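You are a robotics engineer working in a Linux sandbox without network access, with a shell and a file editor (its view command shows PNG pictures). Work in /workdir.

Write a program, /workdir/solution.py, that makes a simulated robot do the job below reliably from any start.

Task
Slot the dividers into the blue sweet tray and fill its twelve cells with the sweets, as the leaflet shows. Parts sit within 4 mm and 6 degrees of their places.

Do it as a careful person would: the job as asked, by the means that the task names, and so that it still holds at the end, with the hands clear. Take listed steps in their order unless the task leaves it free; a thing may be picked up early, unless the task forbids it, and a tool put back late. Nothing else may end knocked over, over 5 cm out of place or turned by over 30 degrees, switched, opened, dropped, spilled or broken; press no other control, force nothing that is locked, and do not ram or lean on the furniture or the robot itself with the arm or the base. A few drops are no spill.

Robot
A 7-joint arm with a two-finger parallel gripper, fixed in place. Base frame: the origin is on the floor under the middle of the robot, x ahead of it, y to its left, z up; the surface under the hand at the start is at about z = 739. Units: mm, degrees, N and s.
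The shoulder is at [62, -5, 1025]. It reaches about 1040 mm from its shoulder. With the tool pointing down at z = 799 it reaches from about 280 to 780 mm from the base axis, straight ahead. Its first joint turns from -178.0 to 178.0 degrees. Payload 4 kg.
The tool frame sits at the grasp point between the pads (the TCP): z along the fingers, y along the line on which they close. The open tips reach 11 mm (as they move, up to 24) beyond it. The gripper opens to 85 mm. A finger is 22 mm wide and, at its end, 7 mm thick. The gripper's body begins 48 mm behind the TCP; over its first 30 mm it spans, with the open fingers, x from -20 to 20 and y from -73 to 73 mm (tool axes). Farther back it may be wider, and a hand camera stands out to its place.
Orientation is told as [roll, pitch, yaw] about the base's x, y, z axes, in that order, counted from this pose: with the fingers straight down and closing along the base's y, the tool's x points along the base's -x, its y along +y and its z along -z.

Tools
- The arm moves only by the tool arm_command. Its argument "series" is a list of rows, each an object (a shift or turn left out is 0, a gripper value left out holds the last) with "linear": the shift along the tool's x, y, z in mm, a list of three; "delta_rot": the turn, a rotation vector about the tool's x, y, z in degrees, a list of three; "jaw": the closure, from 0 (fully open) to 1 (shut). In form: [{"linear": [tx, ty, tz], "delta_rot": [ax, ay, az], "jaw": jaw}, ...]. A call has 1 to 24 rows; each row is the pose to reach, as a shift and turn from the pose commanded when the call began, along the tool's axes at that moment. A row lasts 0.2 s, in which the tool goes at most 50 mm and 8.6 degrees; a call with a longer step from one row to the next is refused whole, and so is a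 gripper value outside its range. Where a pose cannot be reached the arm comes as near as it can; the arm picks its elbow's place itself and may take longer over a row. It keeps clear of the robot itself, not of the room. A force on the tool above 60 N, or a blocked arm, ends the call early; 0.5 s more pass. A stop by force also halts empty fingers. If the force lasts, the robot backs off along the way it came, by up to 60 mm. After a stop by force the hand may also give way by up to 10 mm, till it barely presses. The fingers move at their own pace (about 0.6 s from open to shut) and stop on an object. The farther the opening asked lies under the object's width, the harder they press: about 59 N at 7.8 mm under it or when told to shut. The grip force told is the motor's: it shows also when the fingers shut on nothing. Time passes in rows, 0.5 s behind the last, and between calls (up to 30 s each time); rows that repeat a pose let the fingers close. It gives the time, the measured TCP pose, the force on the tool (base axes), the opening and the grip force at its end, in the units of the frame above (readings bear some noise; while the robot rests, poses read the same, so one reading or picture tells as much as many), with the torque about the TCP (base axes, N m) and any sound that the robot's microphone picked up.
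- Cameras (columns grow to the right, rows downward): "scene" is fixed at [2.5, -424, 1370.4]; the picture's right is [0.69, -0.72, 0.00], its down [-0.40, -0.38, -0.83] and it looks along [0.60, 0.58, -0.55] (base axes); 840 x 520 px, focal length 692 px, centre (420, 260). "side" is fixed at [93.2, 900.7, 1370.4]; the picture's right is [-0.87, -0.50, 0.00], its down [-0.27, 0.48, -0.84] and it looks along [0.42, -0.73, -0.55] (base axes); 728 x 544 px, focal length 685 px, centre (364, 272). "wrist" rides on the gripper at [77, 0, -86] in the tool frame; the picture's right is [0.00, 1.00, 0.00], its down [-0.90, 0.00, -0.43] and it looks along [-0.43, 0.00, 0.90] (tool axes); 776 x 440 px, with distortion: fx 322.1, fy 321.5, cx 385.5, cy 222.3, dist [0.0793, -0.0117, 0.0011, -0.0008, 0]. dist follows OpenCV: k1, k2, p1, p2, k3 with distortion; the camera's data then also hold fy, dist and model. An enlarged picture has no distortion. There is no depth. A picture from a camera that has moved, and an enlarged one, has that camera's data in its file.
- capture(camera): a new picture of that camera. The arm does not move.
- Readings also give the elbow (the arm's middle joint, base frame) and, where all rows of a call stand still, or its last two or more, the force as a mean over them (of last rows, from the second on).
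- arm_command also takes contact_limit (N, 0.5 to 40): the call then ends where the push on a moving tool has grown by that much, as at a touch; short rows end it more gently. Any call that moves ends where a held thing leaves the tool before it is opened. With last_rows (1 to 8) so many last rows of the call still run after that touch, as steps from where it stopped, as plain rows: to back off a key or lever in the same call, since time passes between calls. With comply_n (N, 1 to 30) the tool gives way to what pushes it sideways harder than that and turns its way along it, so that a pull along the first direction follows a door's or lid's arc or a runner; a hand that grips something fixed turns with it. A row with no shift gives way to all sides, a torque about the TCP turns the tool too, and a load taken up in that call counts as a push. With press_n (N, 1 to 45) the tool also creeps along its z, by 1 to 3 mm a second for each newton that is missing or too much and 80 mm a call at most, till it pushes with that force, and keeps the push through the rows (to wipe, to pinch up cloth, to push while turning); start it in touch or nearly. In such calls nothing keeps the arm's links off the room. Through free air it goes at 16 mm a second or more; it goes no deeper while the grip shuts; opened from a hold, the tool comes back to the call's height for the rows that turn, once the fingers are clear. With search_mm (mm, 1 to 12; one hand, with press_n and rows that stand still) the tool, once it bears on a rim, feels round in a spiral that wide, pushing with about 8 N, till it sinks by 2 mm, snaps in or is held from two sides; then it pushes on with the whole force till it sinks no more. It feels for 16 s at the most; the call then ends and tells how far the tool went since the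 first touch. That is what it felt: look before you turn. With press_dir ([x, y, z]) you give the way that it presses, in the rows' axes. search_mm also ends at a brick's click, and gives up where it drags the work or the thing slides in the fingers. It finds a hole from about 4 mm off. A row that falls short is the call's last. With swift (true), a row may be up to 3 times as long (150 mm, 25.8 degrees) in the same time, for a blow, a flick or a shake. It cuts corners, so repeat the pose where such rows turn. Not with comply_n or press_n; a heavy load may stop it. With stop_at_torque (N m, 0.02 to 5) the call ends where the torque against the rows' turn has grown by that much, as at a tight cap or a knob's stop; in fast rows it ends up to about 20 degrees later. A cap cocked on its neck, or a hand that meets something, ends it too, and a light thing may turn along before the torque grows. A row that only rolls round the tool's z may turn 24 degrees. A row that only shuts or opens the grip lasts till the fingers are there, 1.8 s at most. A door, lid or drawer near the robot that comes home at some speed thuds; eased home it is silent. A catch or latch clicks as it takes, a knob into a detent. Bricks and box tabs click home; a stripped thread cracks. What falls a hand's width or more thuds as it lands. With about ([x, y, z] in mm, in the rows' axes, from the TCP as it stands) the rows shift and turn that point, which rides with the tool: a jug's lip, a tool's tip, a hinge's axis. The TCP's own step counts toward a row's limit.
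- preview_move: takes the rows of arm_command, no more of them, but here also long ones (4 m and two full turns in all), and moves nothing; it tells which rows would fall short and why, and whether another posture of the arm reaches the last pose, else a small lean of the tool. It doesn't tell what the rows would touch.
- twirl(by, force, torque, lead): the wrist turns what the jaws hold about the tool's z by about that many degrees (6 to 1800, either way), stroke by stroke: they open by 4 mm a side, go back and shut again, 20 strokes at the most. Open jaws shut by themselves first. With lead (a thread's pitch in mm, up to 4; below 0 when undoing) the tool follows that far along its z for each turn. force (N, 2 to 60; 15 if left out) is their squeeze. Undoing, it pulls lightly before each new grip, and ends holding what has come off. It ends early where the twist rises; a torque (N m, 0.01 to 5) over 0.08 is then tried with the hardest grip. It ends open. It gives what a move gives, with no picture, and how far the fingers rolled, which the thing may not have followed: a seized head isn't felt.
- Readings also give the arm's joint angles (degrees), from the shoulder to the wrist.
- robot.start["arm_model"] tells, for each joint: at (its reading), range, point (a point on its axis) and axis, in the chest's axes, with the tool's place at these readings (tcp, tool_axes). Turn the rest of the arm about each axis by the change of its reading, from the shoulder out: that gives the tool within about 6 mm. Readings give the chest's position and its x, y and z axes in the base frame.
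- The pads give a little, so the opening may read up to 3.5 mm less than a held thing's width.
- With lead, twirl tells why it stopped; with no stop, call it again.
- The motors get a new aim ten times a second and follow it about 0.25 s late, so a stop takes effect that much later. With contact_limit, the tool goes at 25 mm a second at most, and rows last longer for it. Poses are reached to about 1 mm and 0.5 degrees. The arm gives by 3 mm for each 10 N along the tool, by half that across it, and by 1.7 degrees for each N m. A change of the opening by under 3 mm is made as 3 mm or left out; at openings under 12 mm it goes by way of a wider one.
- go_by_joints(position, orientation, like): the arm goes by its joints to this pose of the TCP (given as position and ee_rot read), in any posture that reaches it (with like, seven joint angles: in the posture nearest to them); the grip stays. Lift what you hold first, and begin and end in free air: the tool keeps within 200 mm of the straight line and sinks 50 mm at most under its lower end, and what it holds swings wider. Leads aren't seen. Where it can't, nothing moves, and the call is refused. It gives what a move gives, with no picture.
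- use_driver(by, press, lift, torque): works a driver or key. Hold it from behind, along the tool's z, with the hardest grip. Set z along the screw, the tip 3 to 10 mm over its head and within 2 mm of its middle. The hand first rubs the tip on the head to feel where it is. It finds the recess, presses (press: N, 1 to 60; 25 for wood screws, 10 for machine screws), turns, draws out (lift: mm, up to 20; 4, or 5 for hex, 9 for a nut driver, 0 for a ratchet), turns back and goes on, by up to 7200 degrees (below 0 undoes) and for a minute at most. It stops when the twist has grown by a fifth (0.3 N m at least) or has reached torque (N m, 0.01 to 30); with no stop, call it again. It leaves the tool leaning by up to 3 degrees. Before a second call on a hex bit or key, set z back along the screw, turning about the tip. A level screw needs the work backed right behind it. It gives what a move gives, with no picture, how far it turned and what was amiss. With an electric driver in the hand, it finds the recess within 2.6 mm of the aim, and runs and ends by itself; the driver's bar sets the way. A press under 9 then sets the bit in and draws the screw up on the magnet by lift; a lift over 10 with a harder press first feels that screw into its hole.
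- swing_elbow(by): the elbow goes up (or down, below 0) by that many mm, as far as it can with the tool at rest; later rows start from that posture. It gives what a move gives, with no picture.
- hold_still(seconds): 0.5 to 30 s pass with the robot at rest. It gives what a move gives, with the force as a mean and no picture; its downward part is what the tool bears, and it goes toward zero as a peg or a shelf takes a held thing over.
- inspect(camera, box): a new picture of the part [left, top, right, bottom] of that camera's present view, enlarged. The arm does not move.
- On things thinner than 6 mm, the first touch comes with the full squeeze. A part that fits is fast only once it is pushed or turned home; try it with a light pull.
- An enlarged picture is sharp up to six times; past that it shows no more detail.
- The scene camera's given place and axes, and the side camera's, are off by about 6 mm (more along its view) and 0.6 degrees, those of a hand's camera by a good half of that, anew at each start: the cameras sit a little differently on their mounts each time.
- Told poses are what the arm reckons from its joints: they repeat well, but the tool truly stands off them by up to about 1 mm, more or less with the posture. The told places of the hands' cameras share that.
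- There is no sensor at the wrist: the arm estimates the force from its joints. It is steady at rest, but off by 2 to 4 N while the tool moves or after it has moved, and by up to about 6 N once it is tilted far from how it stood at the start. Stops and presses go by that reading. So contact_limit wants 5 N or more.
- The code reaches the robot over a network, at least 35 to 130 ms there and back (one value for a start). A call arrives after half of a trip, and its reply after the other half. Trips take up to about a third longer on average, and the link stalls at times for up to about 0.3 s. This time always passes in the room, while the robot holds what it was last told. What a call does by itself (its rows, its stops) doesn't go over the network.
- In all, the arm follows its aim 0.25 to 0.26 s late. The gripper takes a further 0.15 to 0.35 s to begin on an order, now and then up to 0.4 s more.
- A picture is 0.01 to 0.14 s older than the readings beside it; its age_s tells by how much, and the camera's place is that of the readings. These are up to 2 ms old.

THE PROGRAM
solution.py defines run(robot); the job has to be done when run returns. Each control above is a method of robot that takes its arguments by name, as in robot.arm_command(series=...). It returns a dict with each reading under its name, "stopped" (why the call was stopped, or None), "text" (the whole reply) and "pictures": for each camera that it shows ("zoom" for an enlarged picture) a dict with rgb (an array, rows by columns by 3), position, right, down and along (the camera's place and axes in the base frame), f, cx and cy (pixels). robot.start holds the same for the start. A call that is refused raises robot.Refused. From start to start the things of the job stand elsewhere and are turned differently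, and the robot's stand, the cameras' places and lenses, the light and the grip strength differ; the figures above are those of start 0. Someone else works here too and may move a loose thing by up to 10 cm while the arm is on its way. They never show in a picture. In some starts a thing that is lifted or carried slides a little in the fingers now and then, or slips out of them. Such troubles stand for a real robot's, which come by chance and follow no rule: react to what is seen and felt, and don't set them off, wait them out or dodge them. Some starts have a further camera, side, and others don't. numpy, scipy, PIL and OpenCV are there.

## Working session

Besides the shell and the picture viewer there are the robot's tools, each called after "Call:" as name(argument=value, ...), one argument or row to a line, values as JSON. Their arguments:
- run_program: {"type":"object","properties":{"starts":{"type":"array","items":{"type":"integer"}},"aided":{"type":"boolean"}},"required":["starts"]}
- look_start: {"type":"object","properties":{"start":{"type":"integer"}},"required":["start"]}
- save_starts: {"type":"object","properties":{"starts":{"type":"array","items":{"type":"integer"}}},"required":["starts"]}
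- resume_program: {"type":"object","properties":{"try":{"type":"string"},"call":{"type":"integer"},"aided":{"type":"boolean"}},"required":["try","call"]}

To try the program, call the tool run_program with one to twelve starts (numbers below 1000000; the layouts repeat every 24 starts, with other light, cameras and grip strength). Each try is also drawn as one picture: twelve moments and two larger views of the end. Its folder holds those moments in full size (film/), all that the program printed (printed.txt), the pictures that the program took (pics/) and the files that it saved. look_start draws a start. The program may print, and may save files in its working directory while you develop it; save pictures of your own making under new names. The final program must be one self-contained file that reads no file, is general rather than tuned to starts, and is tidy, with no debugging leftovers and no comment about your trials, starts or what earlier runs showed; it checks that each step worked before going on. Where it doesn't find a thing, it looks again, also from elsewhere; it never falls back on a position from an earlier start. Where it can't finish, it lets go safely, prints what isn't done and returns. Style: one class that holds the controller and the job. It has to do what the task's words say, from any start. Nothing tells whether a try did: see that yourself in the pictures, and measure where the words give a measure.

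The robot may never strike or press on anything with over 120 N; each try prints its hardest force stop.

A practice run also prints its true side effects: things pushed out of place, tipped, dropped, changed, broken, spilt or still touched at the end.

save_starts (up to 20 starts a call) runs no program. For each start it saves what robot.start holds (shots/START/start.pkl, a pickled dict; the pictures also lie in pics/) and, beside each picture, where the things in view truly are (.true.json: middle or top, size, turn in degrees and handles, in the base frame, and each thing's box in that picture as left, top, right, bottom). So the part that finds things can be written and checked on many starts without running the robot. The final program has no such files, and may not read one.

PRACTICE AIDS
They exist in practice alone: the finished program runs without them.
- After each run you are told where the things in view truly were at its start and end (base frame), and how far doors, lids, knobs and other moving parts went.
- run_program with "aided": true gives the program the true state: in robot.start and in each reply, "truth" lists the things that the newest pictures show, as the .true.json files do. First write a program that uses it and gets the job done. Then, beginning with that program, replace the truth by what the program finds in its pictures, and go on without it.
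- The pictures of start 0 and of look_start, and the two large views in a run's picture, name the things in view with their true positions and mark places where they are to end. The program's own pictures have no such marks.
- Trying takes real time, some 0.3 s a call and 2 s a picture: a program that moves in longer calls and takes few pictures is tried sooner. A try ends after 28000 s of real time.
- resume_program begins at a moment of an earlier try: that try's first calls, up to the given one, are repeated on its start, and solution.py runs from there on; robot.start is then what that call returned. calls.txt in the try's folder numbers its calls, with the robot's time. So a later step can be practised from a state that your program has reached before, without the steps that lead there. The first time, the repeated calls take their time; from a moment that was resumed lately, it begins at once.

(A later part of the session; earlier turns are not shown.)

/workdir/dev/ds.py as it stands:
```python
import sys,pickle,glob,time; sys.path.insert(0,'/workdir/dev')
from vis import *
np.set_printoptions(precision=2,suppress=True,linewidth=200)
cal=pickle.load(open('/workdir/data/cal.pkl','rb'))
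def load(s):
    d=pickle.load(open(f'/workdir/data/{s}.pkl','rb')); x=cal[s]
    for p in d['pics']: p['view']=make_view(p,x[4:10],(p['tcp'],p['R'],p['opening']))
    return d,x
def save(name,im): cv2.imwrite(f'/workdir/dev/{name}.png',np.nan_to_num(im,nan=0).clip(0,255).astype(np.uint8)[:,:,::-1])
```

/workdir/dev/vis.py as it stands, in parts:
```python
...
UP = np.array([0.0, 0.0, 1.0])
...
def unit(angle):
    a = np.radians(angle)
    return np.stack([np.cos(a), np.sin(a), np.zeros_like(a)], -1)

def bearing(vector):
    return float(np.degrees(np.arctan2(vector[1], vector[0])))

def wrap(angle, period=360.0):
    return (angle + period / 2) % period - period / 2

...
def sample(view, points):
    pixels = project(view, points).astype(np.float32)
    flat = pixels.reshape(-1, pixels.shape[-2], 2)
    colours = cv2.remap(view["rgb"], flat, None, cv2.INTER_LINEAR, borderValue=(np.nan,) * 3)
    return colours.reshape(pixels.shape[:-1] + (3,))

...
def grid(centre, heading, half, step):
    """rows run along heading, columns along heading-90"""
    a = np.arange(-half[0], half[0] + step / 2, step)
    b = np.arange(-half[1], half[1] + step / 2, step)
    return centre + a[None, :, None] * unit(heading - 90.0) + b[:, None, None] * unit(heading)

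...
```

```bash
cd /workdir; python -c "
import pickle,numpy as np
for s in range(24):
    d=pickle.load(open(f'shots/{s}/start.pkl','rb')); print(s,d['position'],d['ee_rot'],d['joint angles'],list(d['pictures']))
import pprint; pprint.pprint(d['arm_model'],width=200)
"
```

```text
0 [462.0, 287.0, 1021.0] [0.0, -0.1, 0.1] [27.0, 27.2, -13.6, 76.3, 6.4, 77.0, 139.5] ['scene', 'wrist', 'side']
1 [521.8, -150.3, 982.5] [0.1, 0.0, 0.0] [8.6, 30.8, 43.6, 84.3, -21.7, 73.5, -142.9] ['scene', 'wrist', 'side']
2 [454.0, -75.2, 1047.4] [0.0, 0.0, 0.2] [12.5, 13.9, 30.3, 91.8, -7.1, 76.2, -161.1] ['scene', 'wrist', 'side']
3 [343.7, 334.8, 1066.4] [0.0, 0.0, 0.0] [49.3, 17.8, -0.3, 81.3, 0.1, 80.9, 130.4] ['scene', 'wrist', 'side']
4 [458.5, -42.6, 1078.4] [0.0, -0.1, -0.1] [121.4, -43.5, 78.8, 88.0, 43.2, 99.0, 141.8] ['scene', 'wrist', 'side']
5 [477.2, -259.7, 1072.2] [0.0, 0.0, 0.0] [-12.1, 26.8, 34.1, 70.3, -14.6, 87.2, -136.1] ['scene', 'wrist', 'side']
6 [543.1, -5.9, 974.9] [0.0, 0.1, -0.1] [-32.2, 37.8, -55.3, 83.2, 31.3, 75.4, 154.6] ['scene', 'wrist', 'side']
7 [440.8, 129.6, 1062.4] [0.0, 0.1, 0.0] [-24.5, 24.0, -63.9, 87.1, 21.6, 82.4, 139.8] ['scene', 'wrist', 'side']
8 [457.4, -49.9, 1032.7] [0.0, 0.0, 0.0] [120.3, -47.4, 79.6, 94.8, 46.6, 94.3, 139.1] ['scene', 'wrist', 'side']
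9 [352.8, 295.8, 995.5] [0.0, -0.1, 0.0] [43.2, 17.5, -2.6, 95.2, 0.9, 67.2, 134.0] ['scene', 'wrist', 'side']
10 [143.2, 437.1, 1050.9] [0.0, 0.0, 0.0] [75.8, 19.1, -4.7, 82.4, 1.6, 78.5, 99.4] ['scene', 'wrist', 'side']
11 [404.5, 218.5, 1079.7] [0.0, 0.0, 0.0] [6.8, 16.4, -34.5, 84.0, 9.3, 82.4, 138.6] ['scene', 'wrist', 'side']
12 [507.4, -11.6, 993.6] [0.1, -0.1, -0.3] [-37.0, 32.3, -57.2, 88.3, 27.6, 74.6, 156.2] ['scene', 'wrist', 'side']
13 [471.1, 271.6, 1043.2] [0.0, -0.1, -0.1] [23.1, 26.8, -17.1, 73.3, 7.7, 80.9, 140.4] ['scene', 'wrist', 'side']
14 [457.3, -44.7, 1062.5] [0.2, 0.0, 0.0] [120.4, -43.7, 80.3, 90.7, 43.1, 96.0, 142.1] ['scene', 'wrist', 'side']
15 [545.2, -16.9, 983.4] [0.0, 0.0, 0.0] [-34.9, 39.3, -59.7, 81.7, 34.0, 78.2, 154.0] ['scene', 'wrist', 'side']
16 [535.1, 94.8, 1005.1] [0.0, 0.0, -0.1] [-3.1, 27.7, -22.8, 80.1, 10.8, 74.3, 159.7] ['scene', 'wrist', 'side']
17 [521.3, 153.4, 1086.9] [0.0, 0.0, -0.1] [-5.4, 29.7, -43.3, 67.1, 19.9, 90.3, 146.1] ['scene', 'wrist', 'side']
18 [480.3, -102.9, 1024.9] [0.0, 0.0, -0.1] [20.5, 22.3, 49.7, 89.8, -17.4, 76.0, -148.7] ['scene', 'wrist', 'side']
19 [324.4, 364.5, 1060.1] [0.1, 0.0, -0.1] [56.2, 19.3, 3.4, 80.2, -1.2, 80.4, 127.1] ['scene', 'wrist', 'side']
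20 [425.8, 173.2, 1004.2] [0.0, 0.0, 0.0] [-4.7, 20.3, -40.8, 95.2, 14.0, 69.7, 140.8] ['scene', 'wrist', 'side']
21 [543.1, -29.7, 1011.8] [0.0, -0.1, 0.0] [22.6, 28.8, 42.7, 81.1, -19.6, 77.5, -159.3] ['scene', 'wrist', 'side']
22 [457.3, 294.3, 979.9] [0.1, -0.1, 0.0] [26.5, 29.2, -16.0, 81.3, 8.2, 70.5, 136.8] ['scene', 'wrist', 'side']
23 [540.0, -45.7, 1000.7] [0.0, 0.0, 0.0] [22.3, 29.8, 45.3, 83.0, -21.3, 76.1, -155.7] ['scene', 'wrist', 'side']
{'at': [22.34, 29.78, 45.32, 82.95, -21.34, 76.09, -155.72],
 'axis': [[0.0, 0.0, 1.0], [-0.3801, 0.925, 0.0], [-0.4594, -0.1888, -0.8679], [0.3037, 0.8849, -0.3532], [-0.8848, 0.3994, 0.2401], [0.4115, 0.9114, 0.0], [-0.0003, 0.0001, 1.0]],
 'point': [[60.0, 0.0, -128.4], [62.0, -5.0, 0.0], [161.1, 28.8, 182.6], [259.7, 74.2, 362.9], [446.1, -3.4, 310.6], [539.9, -45.6, 285.2], [540.0, -45.4, 117.7]],
 'range': [[-175.0, 175.0], [-126.0, 126.0], [-175.0, 175.0], [2.0, 145.0], [-175.0, 175.0], [-117.0, 117.0], [-175.0, 175.0]],
 'slides': [False, False, False, False, False, False, False],
 'tcp': [540.0, -45.4, -24.3],
 'tool_axes': [[-1.0, 0.0004, -0.0003], [0.0004, 1.0, -0.0001], [0.0003, -0.0001, -1.0]]}
```

```bash
cd /workdir
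cd dev; cat > t.py <<'E'
from ds import *
ims=[]
for s in (0,2,5,7,38,44):
    d,x=load(s); p=[p for p in d['pics'] if p['tag']=='rack'][0]
    c=np.mean([t['centre'] for t in d['truth'] if 'div' in t['name']],0); c[2]=x[2]+33
    im=sample(p['view'],grid(c,x[3],(160,100),0.6))[::-1]; ims.append(im)
save('a',np.vstack([np.hstack(ims[:3]),np.hstack(ims[3:])]))
E
python t.py
```

```text
(no output)
```

View /workdir/dev/a.png

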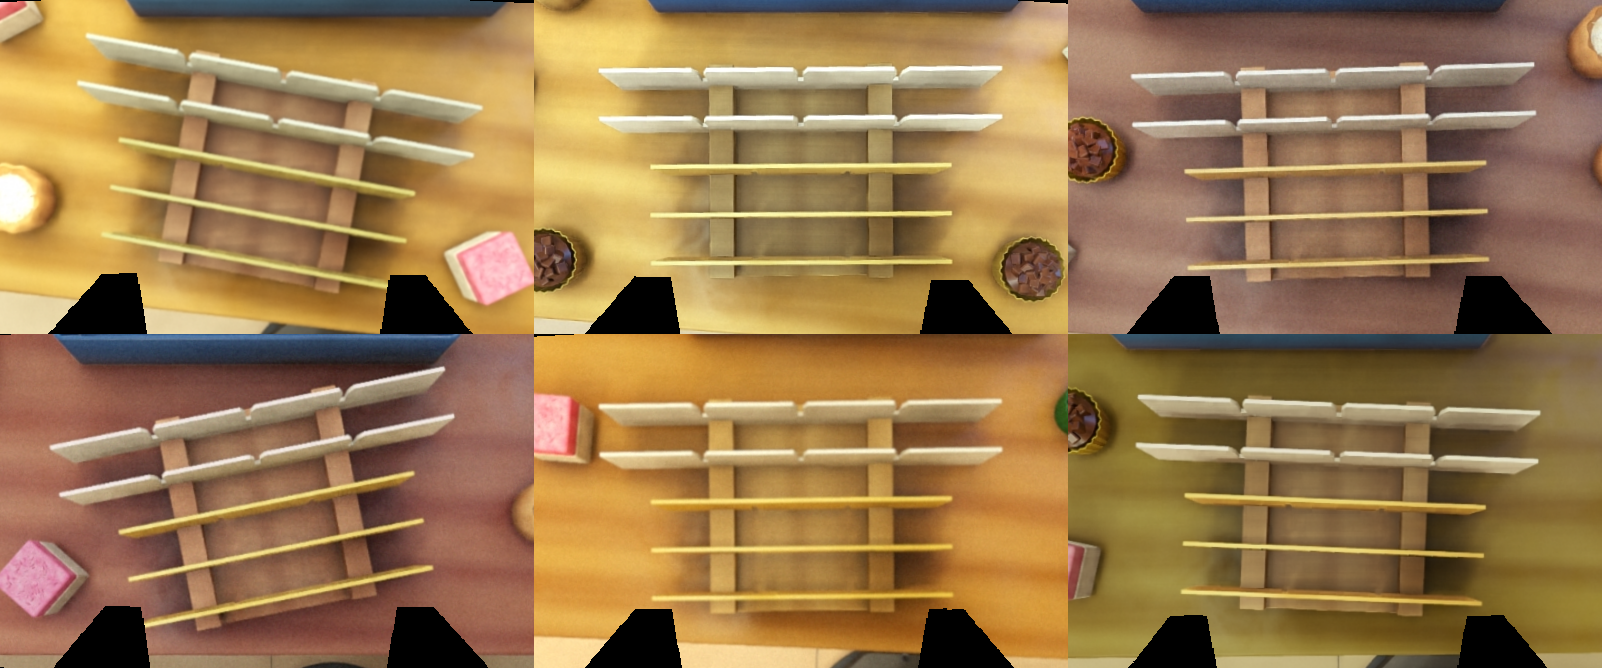

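```bash
cd /workdir/dev; cat > t.py <<'E'
from ds import *
ims=[]
for s in (2,7):
    d,x=load(s); P=[p for p in d['pics'] if p['tag']=='survey']
    for p in (P[0],P[2]): ims.append(p['rgb'])
save('a',np.vstack([np.hstack(ims[:2]),np.hstack(ims[2:])]))
import collections
R=collections.defaultdict(list)
for s in cal:
    d=pickle.load(open(f'/workdir/data/{s}.pkl','rb'))
    for t in d['truth'][6:]:
        R[t['name']].append(int(np.hypot(t['centre'][0]-60,t['centre'][1])))
for k,v in R.items(): print(k,len(v),sorted(v)[:6],sorted(v)[-14:])
E
python t.py
```

```text
coconut tart 72 [300, 349, 352, 355, 356, 372] [815, 817, 832, 833, 840, 845, 849, 851, 852, 857, 873, 880, 926, 952]
coconut drop 24 [351, 425, 460, 483, 485, 546] [673, 691, 697, 700, 701, 716, 742, 749, 793, 795, 841, 856, 887, 891]
pink coconut square 96 [346, 351, 366, 377, 384, 386] [744, 744, 748, 758, 764, 781, 783, 787, 788, 791, 802, 805, 832, 902]
tamarind ball 48 [383, 383, 384, 401, 431, 446] [719, 727, 737, 742, 745, 754, 760, 781, 786, 808, 816, 817, 883, 951]
```

View /workdir/dev/a.png

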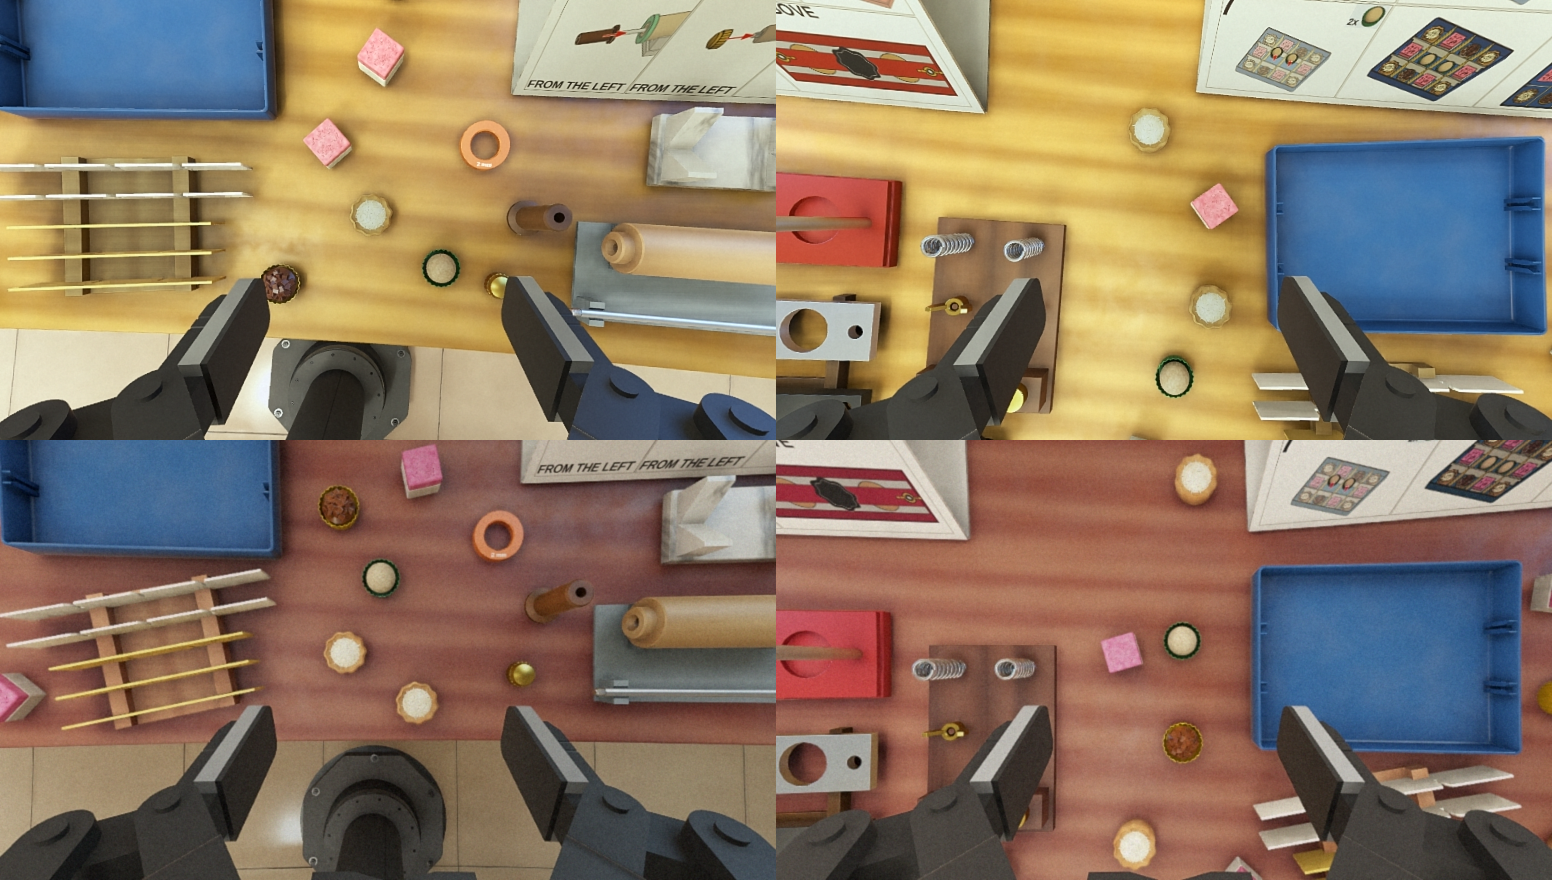

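```bash
cd /workdir/dev; python -c "import matplotlib; print(matplotlib.__version__)"; cat > t.py <<'E'
from ds import *
names=['tart','square','drop','ball']; Hh={'tart':20,'square':28,'drop':19,'ball':19}
rr=np.arange(0,36,0.5); aa=np.arange(0,360,10.)
prof={n:[] for n in names}; pat={n:[] for n in names}
for s in cal:
    if s==4: continue
    d,x=load(s); P=[p for p in d['pics'] if p['tag']=='survey']
    for t in d['truth'][6:]:
        n=[n for n in names if n in t['name']][0]; c=np.array(t['centre']); c[2]=x[2]+Hh[n]
        for p in sorted(P,key=lambda p:np.linalg.norm((p['view']['eye']-c)[:2])):
            q=sample(p['view'],c+rr[:,None,None]*unit(aa))
            if np.isnan(q[:50]).any(): continue
            prof[n].append(np.nanmedian(np.log(q+8),1)); pat[n].append(sample(p['view'],grid(c,0.,(32,32),1.))); break
im=np.full((4*200,4*360,3),255,np.uint8)
for i,n in enumerate(names):
    for L in prof[n]:
        for j,ch in enumerate((L.mean(1)-4.5,L[:,2]-L[:,0]+.3,(L[:,1]-L[:,0])*1.5,((L[:,0]+L[:,2])/2-L[:,1])*1.5)):
            cv2.polylines(im,[np.c_[j*360+rr*10,i*200+100-ch*70].astype(np.int32)],False,(60,60,200),1)
    for j in range(4):
        for r in range(0,36,5): cv2.line(im,(j*360+r*10,i*200),(j*360+r*10,i*200+200),(0,0,0) if r==0 else (190,190,190))
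        cv2.line(im,(j*360,i*200+100-(21 if j==1 else 0)),(j*360+360,i*200+100-(21 if j==1 else 0)),(0,0,0))
save('a',im)
rows=[]
for n in names:
    k=np.linspace(0,len(pat[n])-1,22).astype(int); rows.append(np.hstack([pat[n][i] for i in k]))
save('b',np.vstack(rows))
E
python t.py 2>&1 | tail -3; python -c "
import cv2,numpy as np
a=cv2.imread('a.png');b=cv2.imread('b.png');cv2.imwrite('a.png',np.vstack([a[:,:1430],b]))"
```

```text
Traceback (most recent call last):
  File "<string>", line 1, in <module>
    import matplotlib; print(matplotlib.__version__)
    ^^^^^^^^^^^^^^^^^
ModuleNotFoundError: No module named 'matplotlib'
```

View /workdir/dev/a.png

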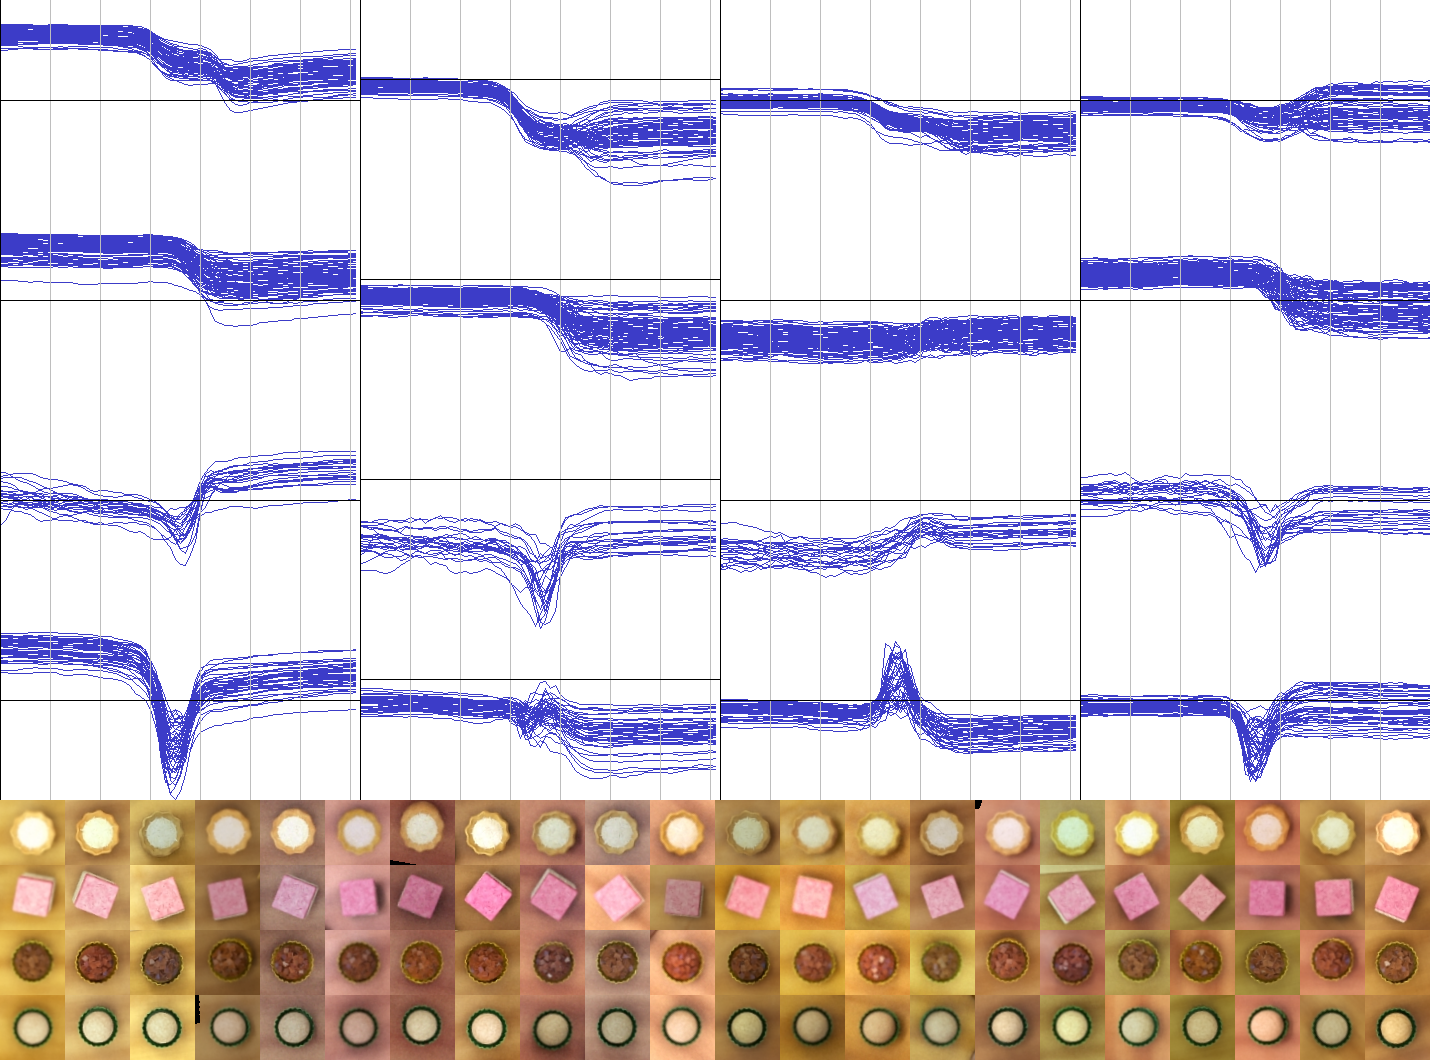

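```bash
cd /workdir/dev; cat >> vis.py <<'E'

BRIGHT = (1 / 3, 1 / 3, 1 / 3)
PALE = (-1, 0, 1)
RED = (1, -1, 0)
PINK = (0.5, -1, 0.5)
BLUE = (0, 0, 1)
# (colour, radius, radius it is compared with or None, least contrast, full contrast)
TESTS = {
    "tart": [(PALE, 11.5, 18.5, 0, 0.5), (PALE, 4, 18.5, 0, 0.5), (BLUE, 11.5, 18.5, 0, 0.5), (RED, 17.5, 9, -0.2, 0.05)],
    "square": [(PINK, 14, 28, 0, 0.2), (PINK, 5, 28, 0, 0.2), (PINK, 12, None, 0, 0.15), (PALE, 10, None, -0.9, -0.5), (RED, 10, None, 0, 0.2)],
    "drop": [(PINK, 11.5, 19, 0, 0.25), (PINK, 4, 19, 0, 0.25), (RED, 11.5, 20, 0, 0.15), (RED, 9, None, 0.05, 0.25), (PALE, 10, 18.5, -0.2, 0.2), (BRIGHT, 20, 9, -0.9, -0.4)],
    "ball": [(BRIGHT, 10, 17.5, 0, 0.7), (RED, 10, 17.5, 0, 0.25), (PINK, 10, 17.5, 0, 0.25), (BRIGHT, 3, 17.5, 0, 0.7)],
}

def likeness(view, points, step, kinds, hidden=2):
    image = cv2.GaussianBlur(np.log(sample(view, points) + 8), (0, 0), 0.8 / step)
    pad = int(30 / step)
    image = np.pad(image, ((pad, pad), (pad, pad), (0, 0)), constant_values=np.nan)
    rows, columns = points.shape[:2]
    def ring(channel, radius):
        shifts = pad + np.round(radius / step * unit(np.arange(0, 360, 22.5))[:, :2]).astype(int)
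        return np.stack([channel[i:i + rows, j:j + columns] for i, j in shifts], -1)
    scores = {}
    for kind in kinds:
        score = 1.5
        for colour, radius, other, least, full in TESTS[kind]:
            channel = image @ np.float32(colour)
            contrast = ring(channel, radius) - (0 if other is None else ring(channel, other))
            score = np.minimum(score, (contrast - least) / (full - least))
        unseen = np.isnan(score).sum(-1)
        score = np.sort(np.maximum(score, -0.5), -1)
        scores[kind] = np.where(unseen <= hidden, score[..., 1:7].mean(-1), 0)
    return scores
E
cat > t_det.py <<'E'
from ds import *
from multiprocessing import Pool
cv2.setNumThreads(1)
def one(s):
    d,x=load(s); out=[]
    for p in [p for p in d['pics'] if p['tag']=='survey']:
        v=p['view']; c=v['eye'].copy(); c[2]=x[2]+20
        G=grid(c,x[3],(260,230),1.25); t0=time.time(); S=likeness(v,G,1.25,TESTS); dt=time.time()-t0
        for k,sc in S.items():
            seen=[]
            for i,j in zip(*np.nonzero((sc==ndimage.maximum_filter(sc,21))&(sc>0.05))):
                q=G[i,j]; m=[t for t in d['truth'][6:] if np.linalg.norm((t['centre']-q)[:2])<10]
                lab='T' if m and k in m[0]['name'] else 'W' if m else 'F'
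                if lab=='T': seen.append(id(m[0]))
                out.append((s,k,lab,sc[i,j],np.linalg.norm(q-c),sample(v,grid(q,0.,(32,32),1.))))
            for t in d['truth'][6:]:
                q=np.array(t['centre']); q[2]=c[2]
                if k in t['name'] and id(t) not in seen and np.linalg.norm(q-c)<200 and not np.isnan(sample(v,grid(q,0.,(30,30),1.))).any():
                    out.append((s,k,'T',0,np.linalg.norm(q-c),sample(v,grid(q,0.,(32,32),1.))))
    return out
O=sum(Pool(8).map(one,[s for s in cal if s!=4]),[])
rows=[]
def strip(L):
    ims=[]
    for o in L[:22]:
        im=np.nan_to_num(o[5]).astype(np.uint8).copy(); cv2.putText(im,f'{o[3]:.2f}',(0,10),0,0.4,(0,0,255)); cv2.putText(im,f'{o[0]} {o[4]:.0f}',(0,62),0,0.35,(0,0,255)); ims.append(im)
    return np.hstack(ims+[np.zeros((65,65,3),np.uint8)]*(22-len(ims)))
for k in TESTS:
    T=sorted([o for o in O if o[1]==k and o[2]=='T' and o[4]<200],key=lambda o:o[3]); F=sorted([o for o in O if o[1]==k and o[2]!='T'],key=lambda o:-o[3])
    if k in('tart','drop'): F=[o for o in F if o[3]<0.6 or o[2]=='W']
    print(k,len(T),np.percentile([o[3] for o in T],[0,2,10,50]),len(F))
    rows+=[strip(T),strip(F)]
save('a',np.vstack(rows))
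E
nproc; time python t_det.py
```

```text
2
tart 85 [0.67 0.81 1.01 1.17] 1336
square 246 [0.38 0.63 0.83 1.5 ] 770
drop 32 [0.55 0.58 0.68 0.93] 281
ball 66 [0.23 0.27 0.43 0.93] 25
real	0m16.796s
user	0m28.168s
sys	0m4.591s
```

View /workdir/dev/a.png

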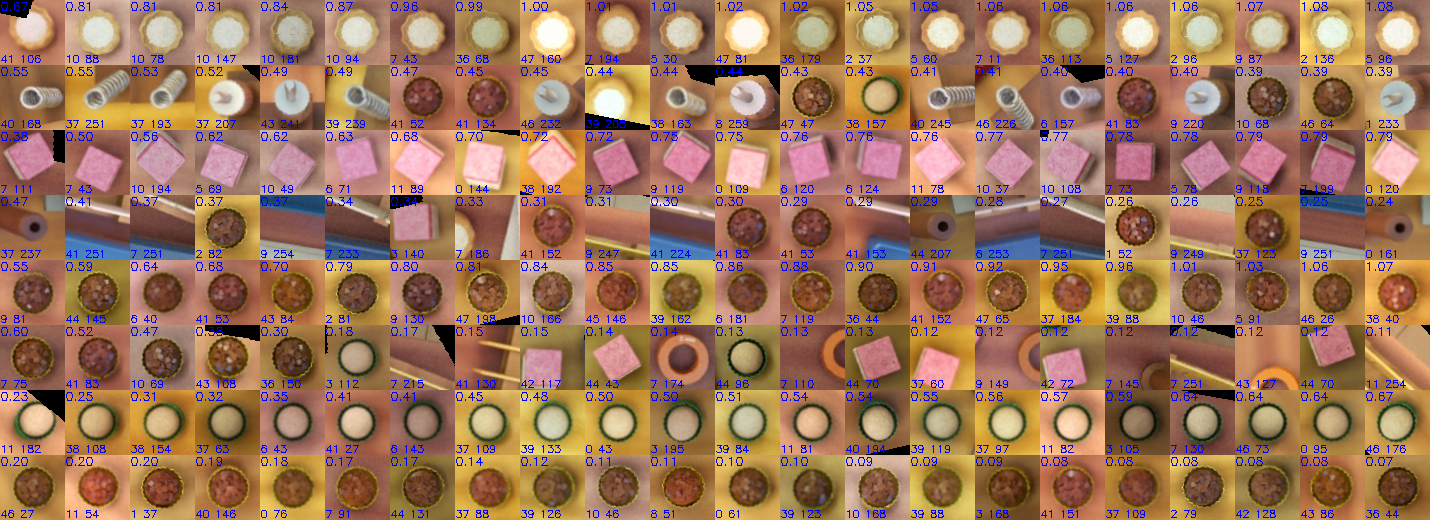

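```bash
cd /workdir/dev; cat > t_feat.py <<'E'
from ds import *
from multiprocessing import Pool
cv2.setNumThreads(1)
RR=[2,5,8,11,13,14.5,16,17.5,18.5,20,23,28]
def polar(v,q):
    im=cv2.GaussianBlur(np.log(sample(v,grid(q,0.,(35,35),1.25))+8),(0,0),0.64)
    sh=28+np.round(np.array(RR)[:,None,None]/1.25*unit(np.arange(0,360,22.5))[:,:2]).astype(int)
    return im[sh[...,0],sh[...,1]]
def one(s):
    d,x=load(s); out=[]
    for p in [p for p in d['pics'] if p['tag']=='survey' or 'thing' in p or p['tag'] in [t['name'] for t in d['truth']]]:
        v=p['view']; c=v['eye'].copy(); c[2]=x[2]+20; hgt=v['eye'][2]-c[2]
        if 'thing' in p: continue
        G=grid(c,0.,(hgt*0.7,hgt*0.7),1.25); S=likeness(v,G,1.25,TESTS)
        for k,sc in S.items():
            for i,j in zip(*np.nonzero((sc==ndimage.maximum_filter(sc,21))&(sc>0.0))):
                q=G[i,j]; m=[t for t in d['truth'][6:] if np.linalg.norm((t['centre']-q)[:2])<22]
                if m and k in m[0]['name']: lab='T' if np.linalg.norm((m[0]['centre']-q)[:2])<7 and np.linalg.norm(q-c)<0.55*hgt else '?'
                elif not m and ((k=='tart' and sc[i,j]>0.62) or (k=='drop' and sc[i,j]>0.25)): lab='?'
                else: lab='F'
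                out.append((s,k,lab,sc[i,j],polar(v,q)))
    return out
O=sum(Pool(2).map(one,[s for s in cal if s!=4]),[]); pickle.dump(O,open('/workdir/data/feat.pkl','wb'))
E
python t_feat.py; cat > t.py <<'E'
from ds import *
O=pickle.load(open('/workdir/data/feat.pkl','rb')); RR=[2,5,8,11,13,14.5,16,17.5,18.5,20,23,28]
CH=dict(BRIGHT=BRIGHT,PALE=PALE,RED=RED,PINK=PINK,BLUE=BLUE,VIOLET=(0,-1,1))
O=[o for o in O if not np.isnan(o[4]).any()]
for k in TESTS:
    T=np.array([o[4] for o in O if o[1]==k and o[2]=='T']); F=np.array([o[4] for o in O if (o[1]==k and o[2]=='F') or (o[1]!=k and o[2]=='T')])
    feats={}; n=12 if k=='square' else 10
    for cn,w in CH.items():
        a,b=T@np.array(w),F@np.array(w)
        for i in range(n):
            for j in list(range(n))+['+','-']:
                if i==j: continue
                f=lambda z:np.sort(z[:,i] if j=='+' else -z[:,i] if j=='-' else z[:,i]-z[:,j],-1)[:,1:6].mean(1)
                t,g=f(a),f(b); full=np.percentile(t,30); least=full-max(3*(full-np.percentile(t,1)),0.12)
                feats[cn,RR[i],j if j in('+','-') else RR[j],round(least,2),round(full,2)]=((t-least)/(full-least),(g-least)/(full-least))
    st,sf=np.ones(len(T)),np.ones(len(F)); print(k,len(T),len(F))
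    for it in range(6):
        key=min(feats,key=lambda q:np.log(np.exp(6*np.minimum(sf,feats[q][1])).sum()))
        st,sf=np.minimum(st,feats[key][0]),np.minimum(sf,feats[key][1])
        print('  ',[x if isinstance(x,str) else float(x) for x in key],np.percentile(st,[0,2,50]),np.sort(sf)[[-1,-3,-10]])
E
python t.py
```

```text
tart 130 4883
   ['PALE', 13.0, 16.0, 0.03, 0.28] [0.54 0.73 1.  ] [0.72 0.48 0.35]
   ['RED', 20.0, 13.0, 0.05, 0.17] [0.54 0.69 1.  ] [ 0.09  0.04 -0.01]
   ['PALE', 11.0, '+', -0.5, -0.18] [0.51 0.66 0.93] [ 0.09  0.04 -0.01]
   ['BLUE', 13.0, 18.5, 0.21, 0.6] [0.51 0.62 0.92] [ 0.05 -0.02 -0.17]
   ['BRIGHT', 13.0, 2.0, -0.21, -0.09] [0.35 0.62 0.9 ] [ 0.05 -0.02 -0.17]
   ['BRIGHT', 2.0, 14.5, -0.06, 0.07] [0.35 0.62 0.87] [-0.14 -0.28 -0.36]
square 345 1805
   ['VIOLET', 11.0, '+', -0.28, 0.12] [0.66 0.67 1.  ] [1.   0.85 0.76]
   ['BRIGHT', 5.0, 20.0, -0.11, 0.01] [0.41 0.67 0.99] [0.7  0.68 0.65]
   ['RED', 13.0, '+', -0.02, 0.34] [0.41 0.66 0.96] [0.64 0.59 0.48]
   ['VIOLET', 18.5, 23.0, -0.1, 0.04] [0.41 0.65 0.93] [0.64 0.54 0.45]
   ['BRIGHT', 2.0, 23.0, -0.18, 0.15] [0.41 0.62 0.9 ] [0.43 0.42 0.38]
   ['PALE', 5.0, 20.0, -0.11, 0.01] [0.41 0.62 0.89] [0.43 0.42 0.38]
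drop 58 3261
   ['PINK', 11.0, 20.0, -0.02, 0.28] [0.62 0.7  1.  ] [1.   0.96 0.91]
   ['BRIGHT', 14.5, '-', -4.98, -4.51] [0.62 0.66 1.  ] [0.65 0.49 0.24]
   ['BRIGHT', 17.5, '-', -4.74, -4.31] [0.62 0.63 0.99] [0.65 0.49 0.2 ]
   ['RED', 16.0, 20.0, -0.06, 0.12] [0.62 0.63 0.91] [0.36 0.18 0.14]
   ['PINK', 5.0, 17.5, 0.0, 0.2] [0.62 0.63 0.9 ] [0.36 0.13 0.11]
   ['BRIGHT', 5.0, 17.5, -0.23, 0.15] [0.62 0.63 0.88] [0.36 0.13 0.11]
ball 112 820
   ['BRIGHT', 11.0, 18.5, 0.46, 0.75] [0.61 0.69 1.  ] [-0.02 -0.05 -0.09]
   ['PALE', 14.5, 13.0, -0.16, -0.04] [0.61 0.69 1.  ] [-0.09 -0.13 -0.19]
   ['RED', 11.0, 16.0, -0.11, 0.09] [0.61 0.66 0.93] [-0.14 -0.19 -0.29]
   ['BRIGHT', 8.0, 20.0, 0.14, 0.51] [0.39 0.64 0.9 ] [-0.14 -0.19 -0.29]
   ['RED', 5.0, 16.0, -0.12, 0.07] [0.39 0.62 0.89] [-0.14 -0.19 -0.29]
   ['PALE', 14.5, 11.0, -0.24, -0.08] [0.39 0.62 0.87] [-0.14 -0.19 -0.29]
```

```bash
cd /workdir/dev; python - <<'E'
s=open('vis.py').read(); s=s[:s.index('BRIGHT = (1 / 3')]
s+='''BRIGHT, PALE, RED, PINK, VIOLET = (1 / 3, 1 / 3, 1 / 3), (-1, 0, 1), (1, -1, 0), (0.5, -1, 0.5), (0, -1, 1)
TESTS = {
    "tart": [(PALE, 12, 17, 0.05, 0.4), (RED, 19.5, 12, 0, 0.15), (PALE, 11, None, -0.6, -0.25), (BRIGHT, 12, 18.5, 0, 0.15), (BRIGHT, 2, 13, -0.2, -0.05)],
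    "square": [(PINK, 14, 27, 0, 0.12), (VIOLET, 11, None, -0.28, -0.02), (RED, 13, None, 0, 0.25), (BRIGHT, 4, 21, -0.2, 0.02), (BRIGHT, 13, None, 4.3, 4.8), (BRIGHT, 14, 3, -0.25, -0.08)],
    "drop": [(PINK, 11, 19.5, 0, 0.22), (BRIGHT, None, 14.5, -5.1, -4.7), (RED, 15, 20, -0.06, 0.1), (PINK, 5, 18, 0, 0.18), (BRIGHT, 5, 17.5, -0.25, 0.1), (RED, 9, None, 0.05, 0.25)],
    "ball": [(BRIGHT, 11, 18, 0.3, 0.7), (RED, 11, 17, -0.11, 0.08), (BRIGHT, 3, 18, 0.3, 0.7), (BRIGHT, 9, None, 4.2, 4.7)],
}

def likeness(view, points, step, kinds, hidden=2):
    image = cv2.GaussianBlur(np.log(sample(view, points) + 8), (3, 3), 0.8 / step)
    pad = int(30 / step)
    image = np.pad(image, ((pad, pad), (pad, pad), (0, 0)), constant_values=np.nan)
    rows, columns = points.shape[:2]
    def ring(channel, radius):
        if radius is None: return 0
        shifts = pad + np.round(radius / step * unit(np.arange(0, 360, 22.5))[:, :2]).astype(int)
        return np.stack([channel[i:i + rows, j:j + columns] for i, j in shifts], -1)
    scores = {}
    for kind in kinds:
        marks = []
        for colour, radius, other, least, full in TESTS[kind]:
            channel = image @ np.float32(colour)
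            contrast = np.sort(ring(channel, radius) - ring(channel, other), -1)
            marks.append(np.where(np.isnan(contrast[..., -1 - hidden]), 0, (contrast[..., 1:6].mean(-1) - least) / (full - least)))
        scores[kind] = np.minimum(np.min(marks, 0), 1) + 0.1 * marks[0]
    return scores

OUTLINES = {"tart": (PALE, 15.3, 20), "ball": (BRIGHT, 15.5, 16), "drop": (RED, 17.5, 19)}

def fit_round(view, centre, kind):
    colour, radius, _ = OUTLINES[kind]
    spokes = unit(np.arange(0, 360, 4.0))
    for reach in (4.0, 2.5):
        radii = radius + np.arange(-reach - 2, reach + 2, 0.2)
        channel = np.log(sample(view, centre + spokes[:, None] * radii[:, None]) + 25) @ np.float32(colour)
        fall = -ndimage.gaussian_filter(channel, (1.0, 3.0), order=(0, 1), mode=("wrap", "nearest"), truncate=2.5)[:, 10:-10]
        seen = ~np.isnan(fall).any(1)
        if seen.sum() < 25: return None
        found = radii[10 + fall[seen].argmax(1)]
        design = np.c_[spokes[seen, :2], np.ones(seen.sum())]
        x = least_squares(lambda x: design @ x - found, [0, 0, radius], loss="cauchy", f_scale=0.6).x
        centre, radius = centre + [x[0], x[1], 0], x[2]
    return centre, radius, np.median(np.abs(design @ x - found))

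SQUARE_HALF, PINK_DEPTH = 17.4, 14.0
def fit_square(view, centre):
    along = np.arange(-12, 12.1, 1.0)
    def sides(centre, turn, reach):
        normals = unit(turn + 90.0 * np.arange(4))
        eye = view["eye"] - centre
        flank = np.maximum(normals @ eye - SQUARE_HALF, 0) * PINK_DEPTH / (eye[2] + PINK_DEPTH)
        offsets = np.arange(-reach - 2, reach + 2, 0.2)
        edge = SQUARE_HALF + flank[:, None, None] + offsets
        points = centre + edge[..., None] * normals[:, None, None] + along[:, None, None] * np.cross(UP, normals)[:, None, None]
        channel = np.log(sample(view, points) + 25) @ np.float32(PINK)
        fall = -ndimage.gaussian_filter(channel, (0, 1.0, 3.0), order=(0, 0, 1), mode="nearest", truncate=2.5)
        return normals, offsets[10:-10], np.nan_to_num(fall[..., 10:-10])
    turn = max(np.arange(0, 90, 4.0), key=lambda turn: sides(centre, turn, 6)[2].mean(1).max(1).sum())
    for reach in (6.0, 2.5):
        normals, offsets, fall = sides(centre, turn, reach)
        seen = (fall.max(2) > 0.3 * np.median(fall.max(2))).ravel()
        design = np.c_[np.repeat(normals[:, :2], len(along), 0), np.tile(-np.radians(along), 4), np.ones(4 * len(along))][seen]
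        found = offsets[fall.argmax(2)].ravel()[seen]
        x = least_squares(lambda x: np.r_[design @ x - found, 0.3 * x[3]], np.zeros(4), loss="soft_l1", f_scale=0.3).x
        centre, turn = centre + [x[0], x[1], 0], turn + x[2]
    return centre, SQUARE_HALF + x[3], np.median(np.abs(design @ x - found)), turn
'''
open('vis.py','w').write(s)
E
sed -i 's/Pool(8)/Pool(2)/' t_det.py; python t_det.py
cat > t_fit.py <<'E'
from ds import *
import collections
Rz=collections.defaultdict(list)
for s in cal:
    if s==4: continue
    d,x=load(s); e0=x[:3]-d['truth'][0]['centre']
    for p in d['pics']:
        if 'thing' not in p: continue
        t=p['thing']; k=[k for k in TESTS if k in t['name']][0]; v=p['view']
        c=np.array(t['centre']); c[2]=x[2]+(28 if k=='square' else OUTLINES[k][2])
        G=grid(c,0.,(45,45),1.); sc=likeness(v,G,1.,[k])[k]; q=G[np.unravel_index(sc.argmax(),sc.shape)]
        if sc.max()<0.4: print(s,k,'low',sc.max()); continue
        r=fit_square(v,q) if k=='square' else fit_round(v,q,k)
        h=unit(bearing(p['R'][:,0])); ray=c-v['eye']; e=r[0]-c
        Rz[k].append([ray@h/-ray[2],e@h,e@np.cross(UP,h),r[1],r[2],wrap(r[3]-t['yaw'],90) if k=='square' else 0,sc.max(),np.linalg.norm(q-r[0])])
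for k,v in Rz.items():
    v=np.array(v); a=np.polyfit(v[:,0],v[:,1],1)
    print(k,len(v),'slope',a,'sd',np.std(v[:,1]-np.polyval(a,v[:,0])).round(2),'\n mean',v.mean(0),'\n sd',v.std(0),'\n min',v.min(0),'\n max',v.max(0))
E
python t_fit.py
```

```text
tart 86 [0.05 0.94 1.02 1.13] 8
square 114 [0.29 0.92 1.12 1.21] 1030
drop 32 [0.9  0.95 1.04 1.15] 1596
ball 65 [0.2  1.06 1.17 1.23] 3
10 tart low 0.0
45 square low 0.014422987
45 ball low 0.0
tart 45 slope [-1.93 -0.01] sd 0.6 
 mean [-0.14  0.26 -0.15 15.18  0.1   0.    1.15  0.81] 
 sd [0.2  0.72 0.76 0.04 0.01 0.   0.06 0.39] 
 min [-0.33 -1.94 -2.02 15.07  0.06  0.    0.92  0.17] 
 max [ 0.43  1.35  1.73 15.28  0.12  0.    1.26  1.74]
drop 23 slope [-4.82 -0.15] sd 0.55 
 mean [-0.17  0.64 -0.25 17.02  0.12  0.    1.21  0.61] 
 sd [0.2  1.1  0.74 0.04 0.06 0.   0.05 0.21] 
 min [-0.32 -2.53 -2.25 16.97  0.08  0.    1.13  0.19] 
 max [ 0.41  1.99  1.05 17.11  0.32  0.    1.3   1.16]
square 45 slope [-1.13 -0.07] sd 0.58 
 mean [-0.23  0.2  -0.11 17.    0.21  0.11  1.29  2.85] 
 sd [0.15 0.61 0.64 0.16 0.13 0.3  0.11 0.98] 
 min [-0.35 -0.77 -1.39 16.38  0.   -0.45  1.14  0.22] 
 max [ 0.17  1.42  1.66 17.41  0.4   0.57  1.61  4.53]
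ball 22 slope [1.68 0.41] sd 0.61 
 mean [-0.17  0.12 -0.04 15.73  0.14  0.    1.26  0.59] 
 sd [0.18 0.68 0.7  0.13 0.08 0.   0.01 0.23] 
 min [-0.32 -1.12 -1.58 15.47  0.06  0.    1.23  0.15] 
 max [ 0.39  1.88  1.6  16.    0.4   0.    1.28  0.98]
```

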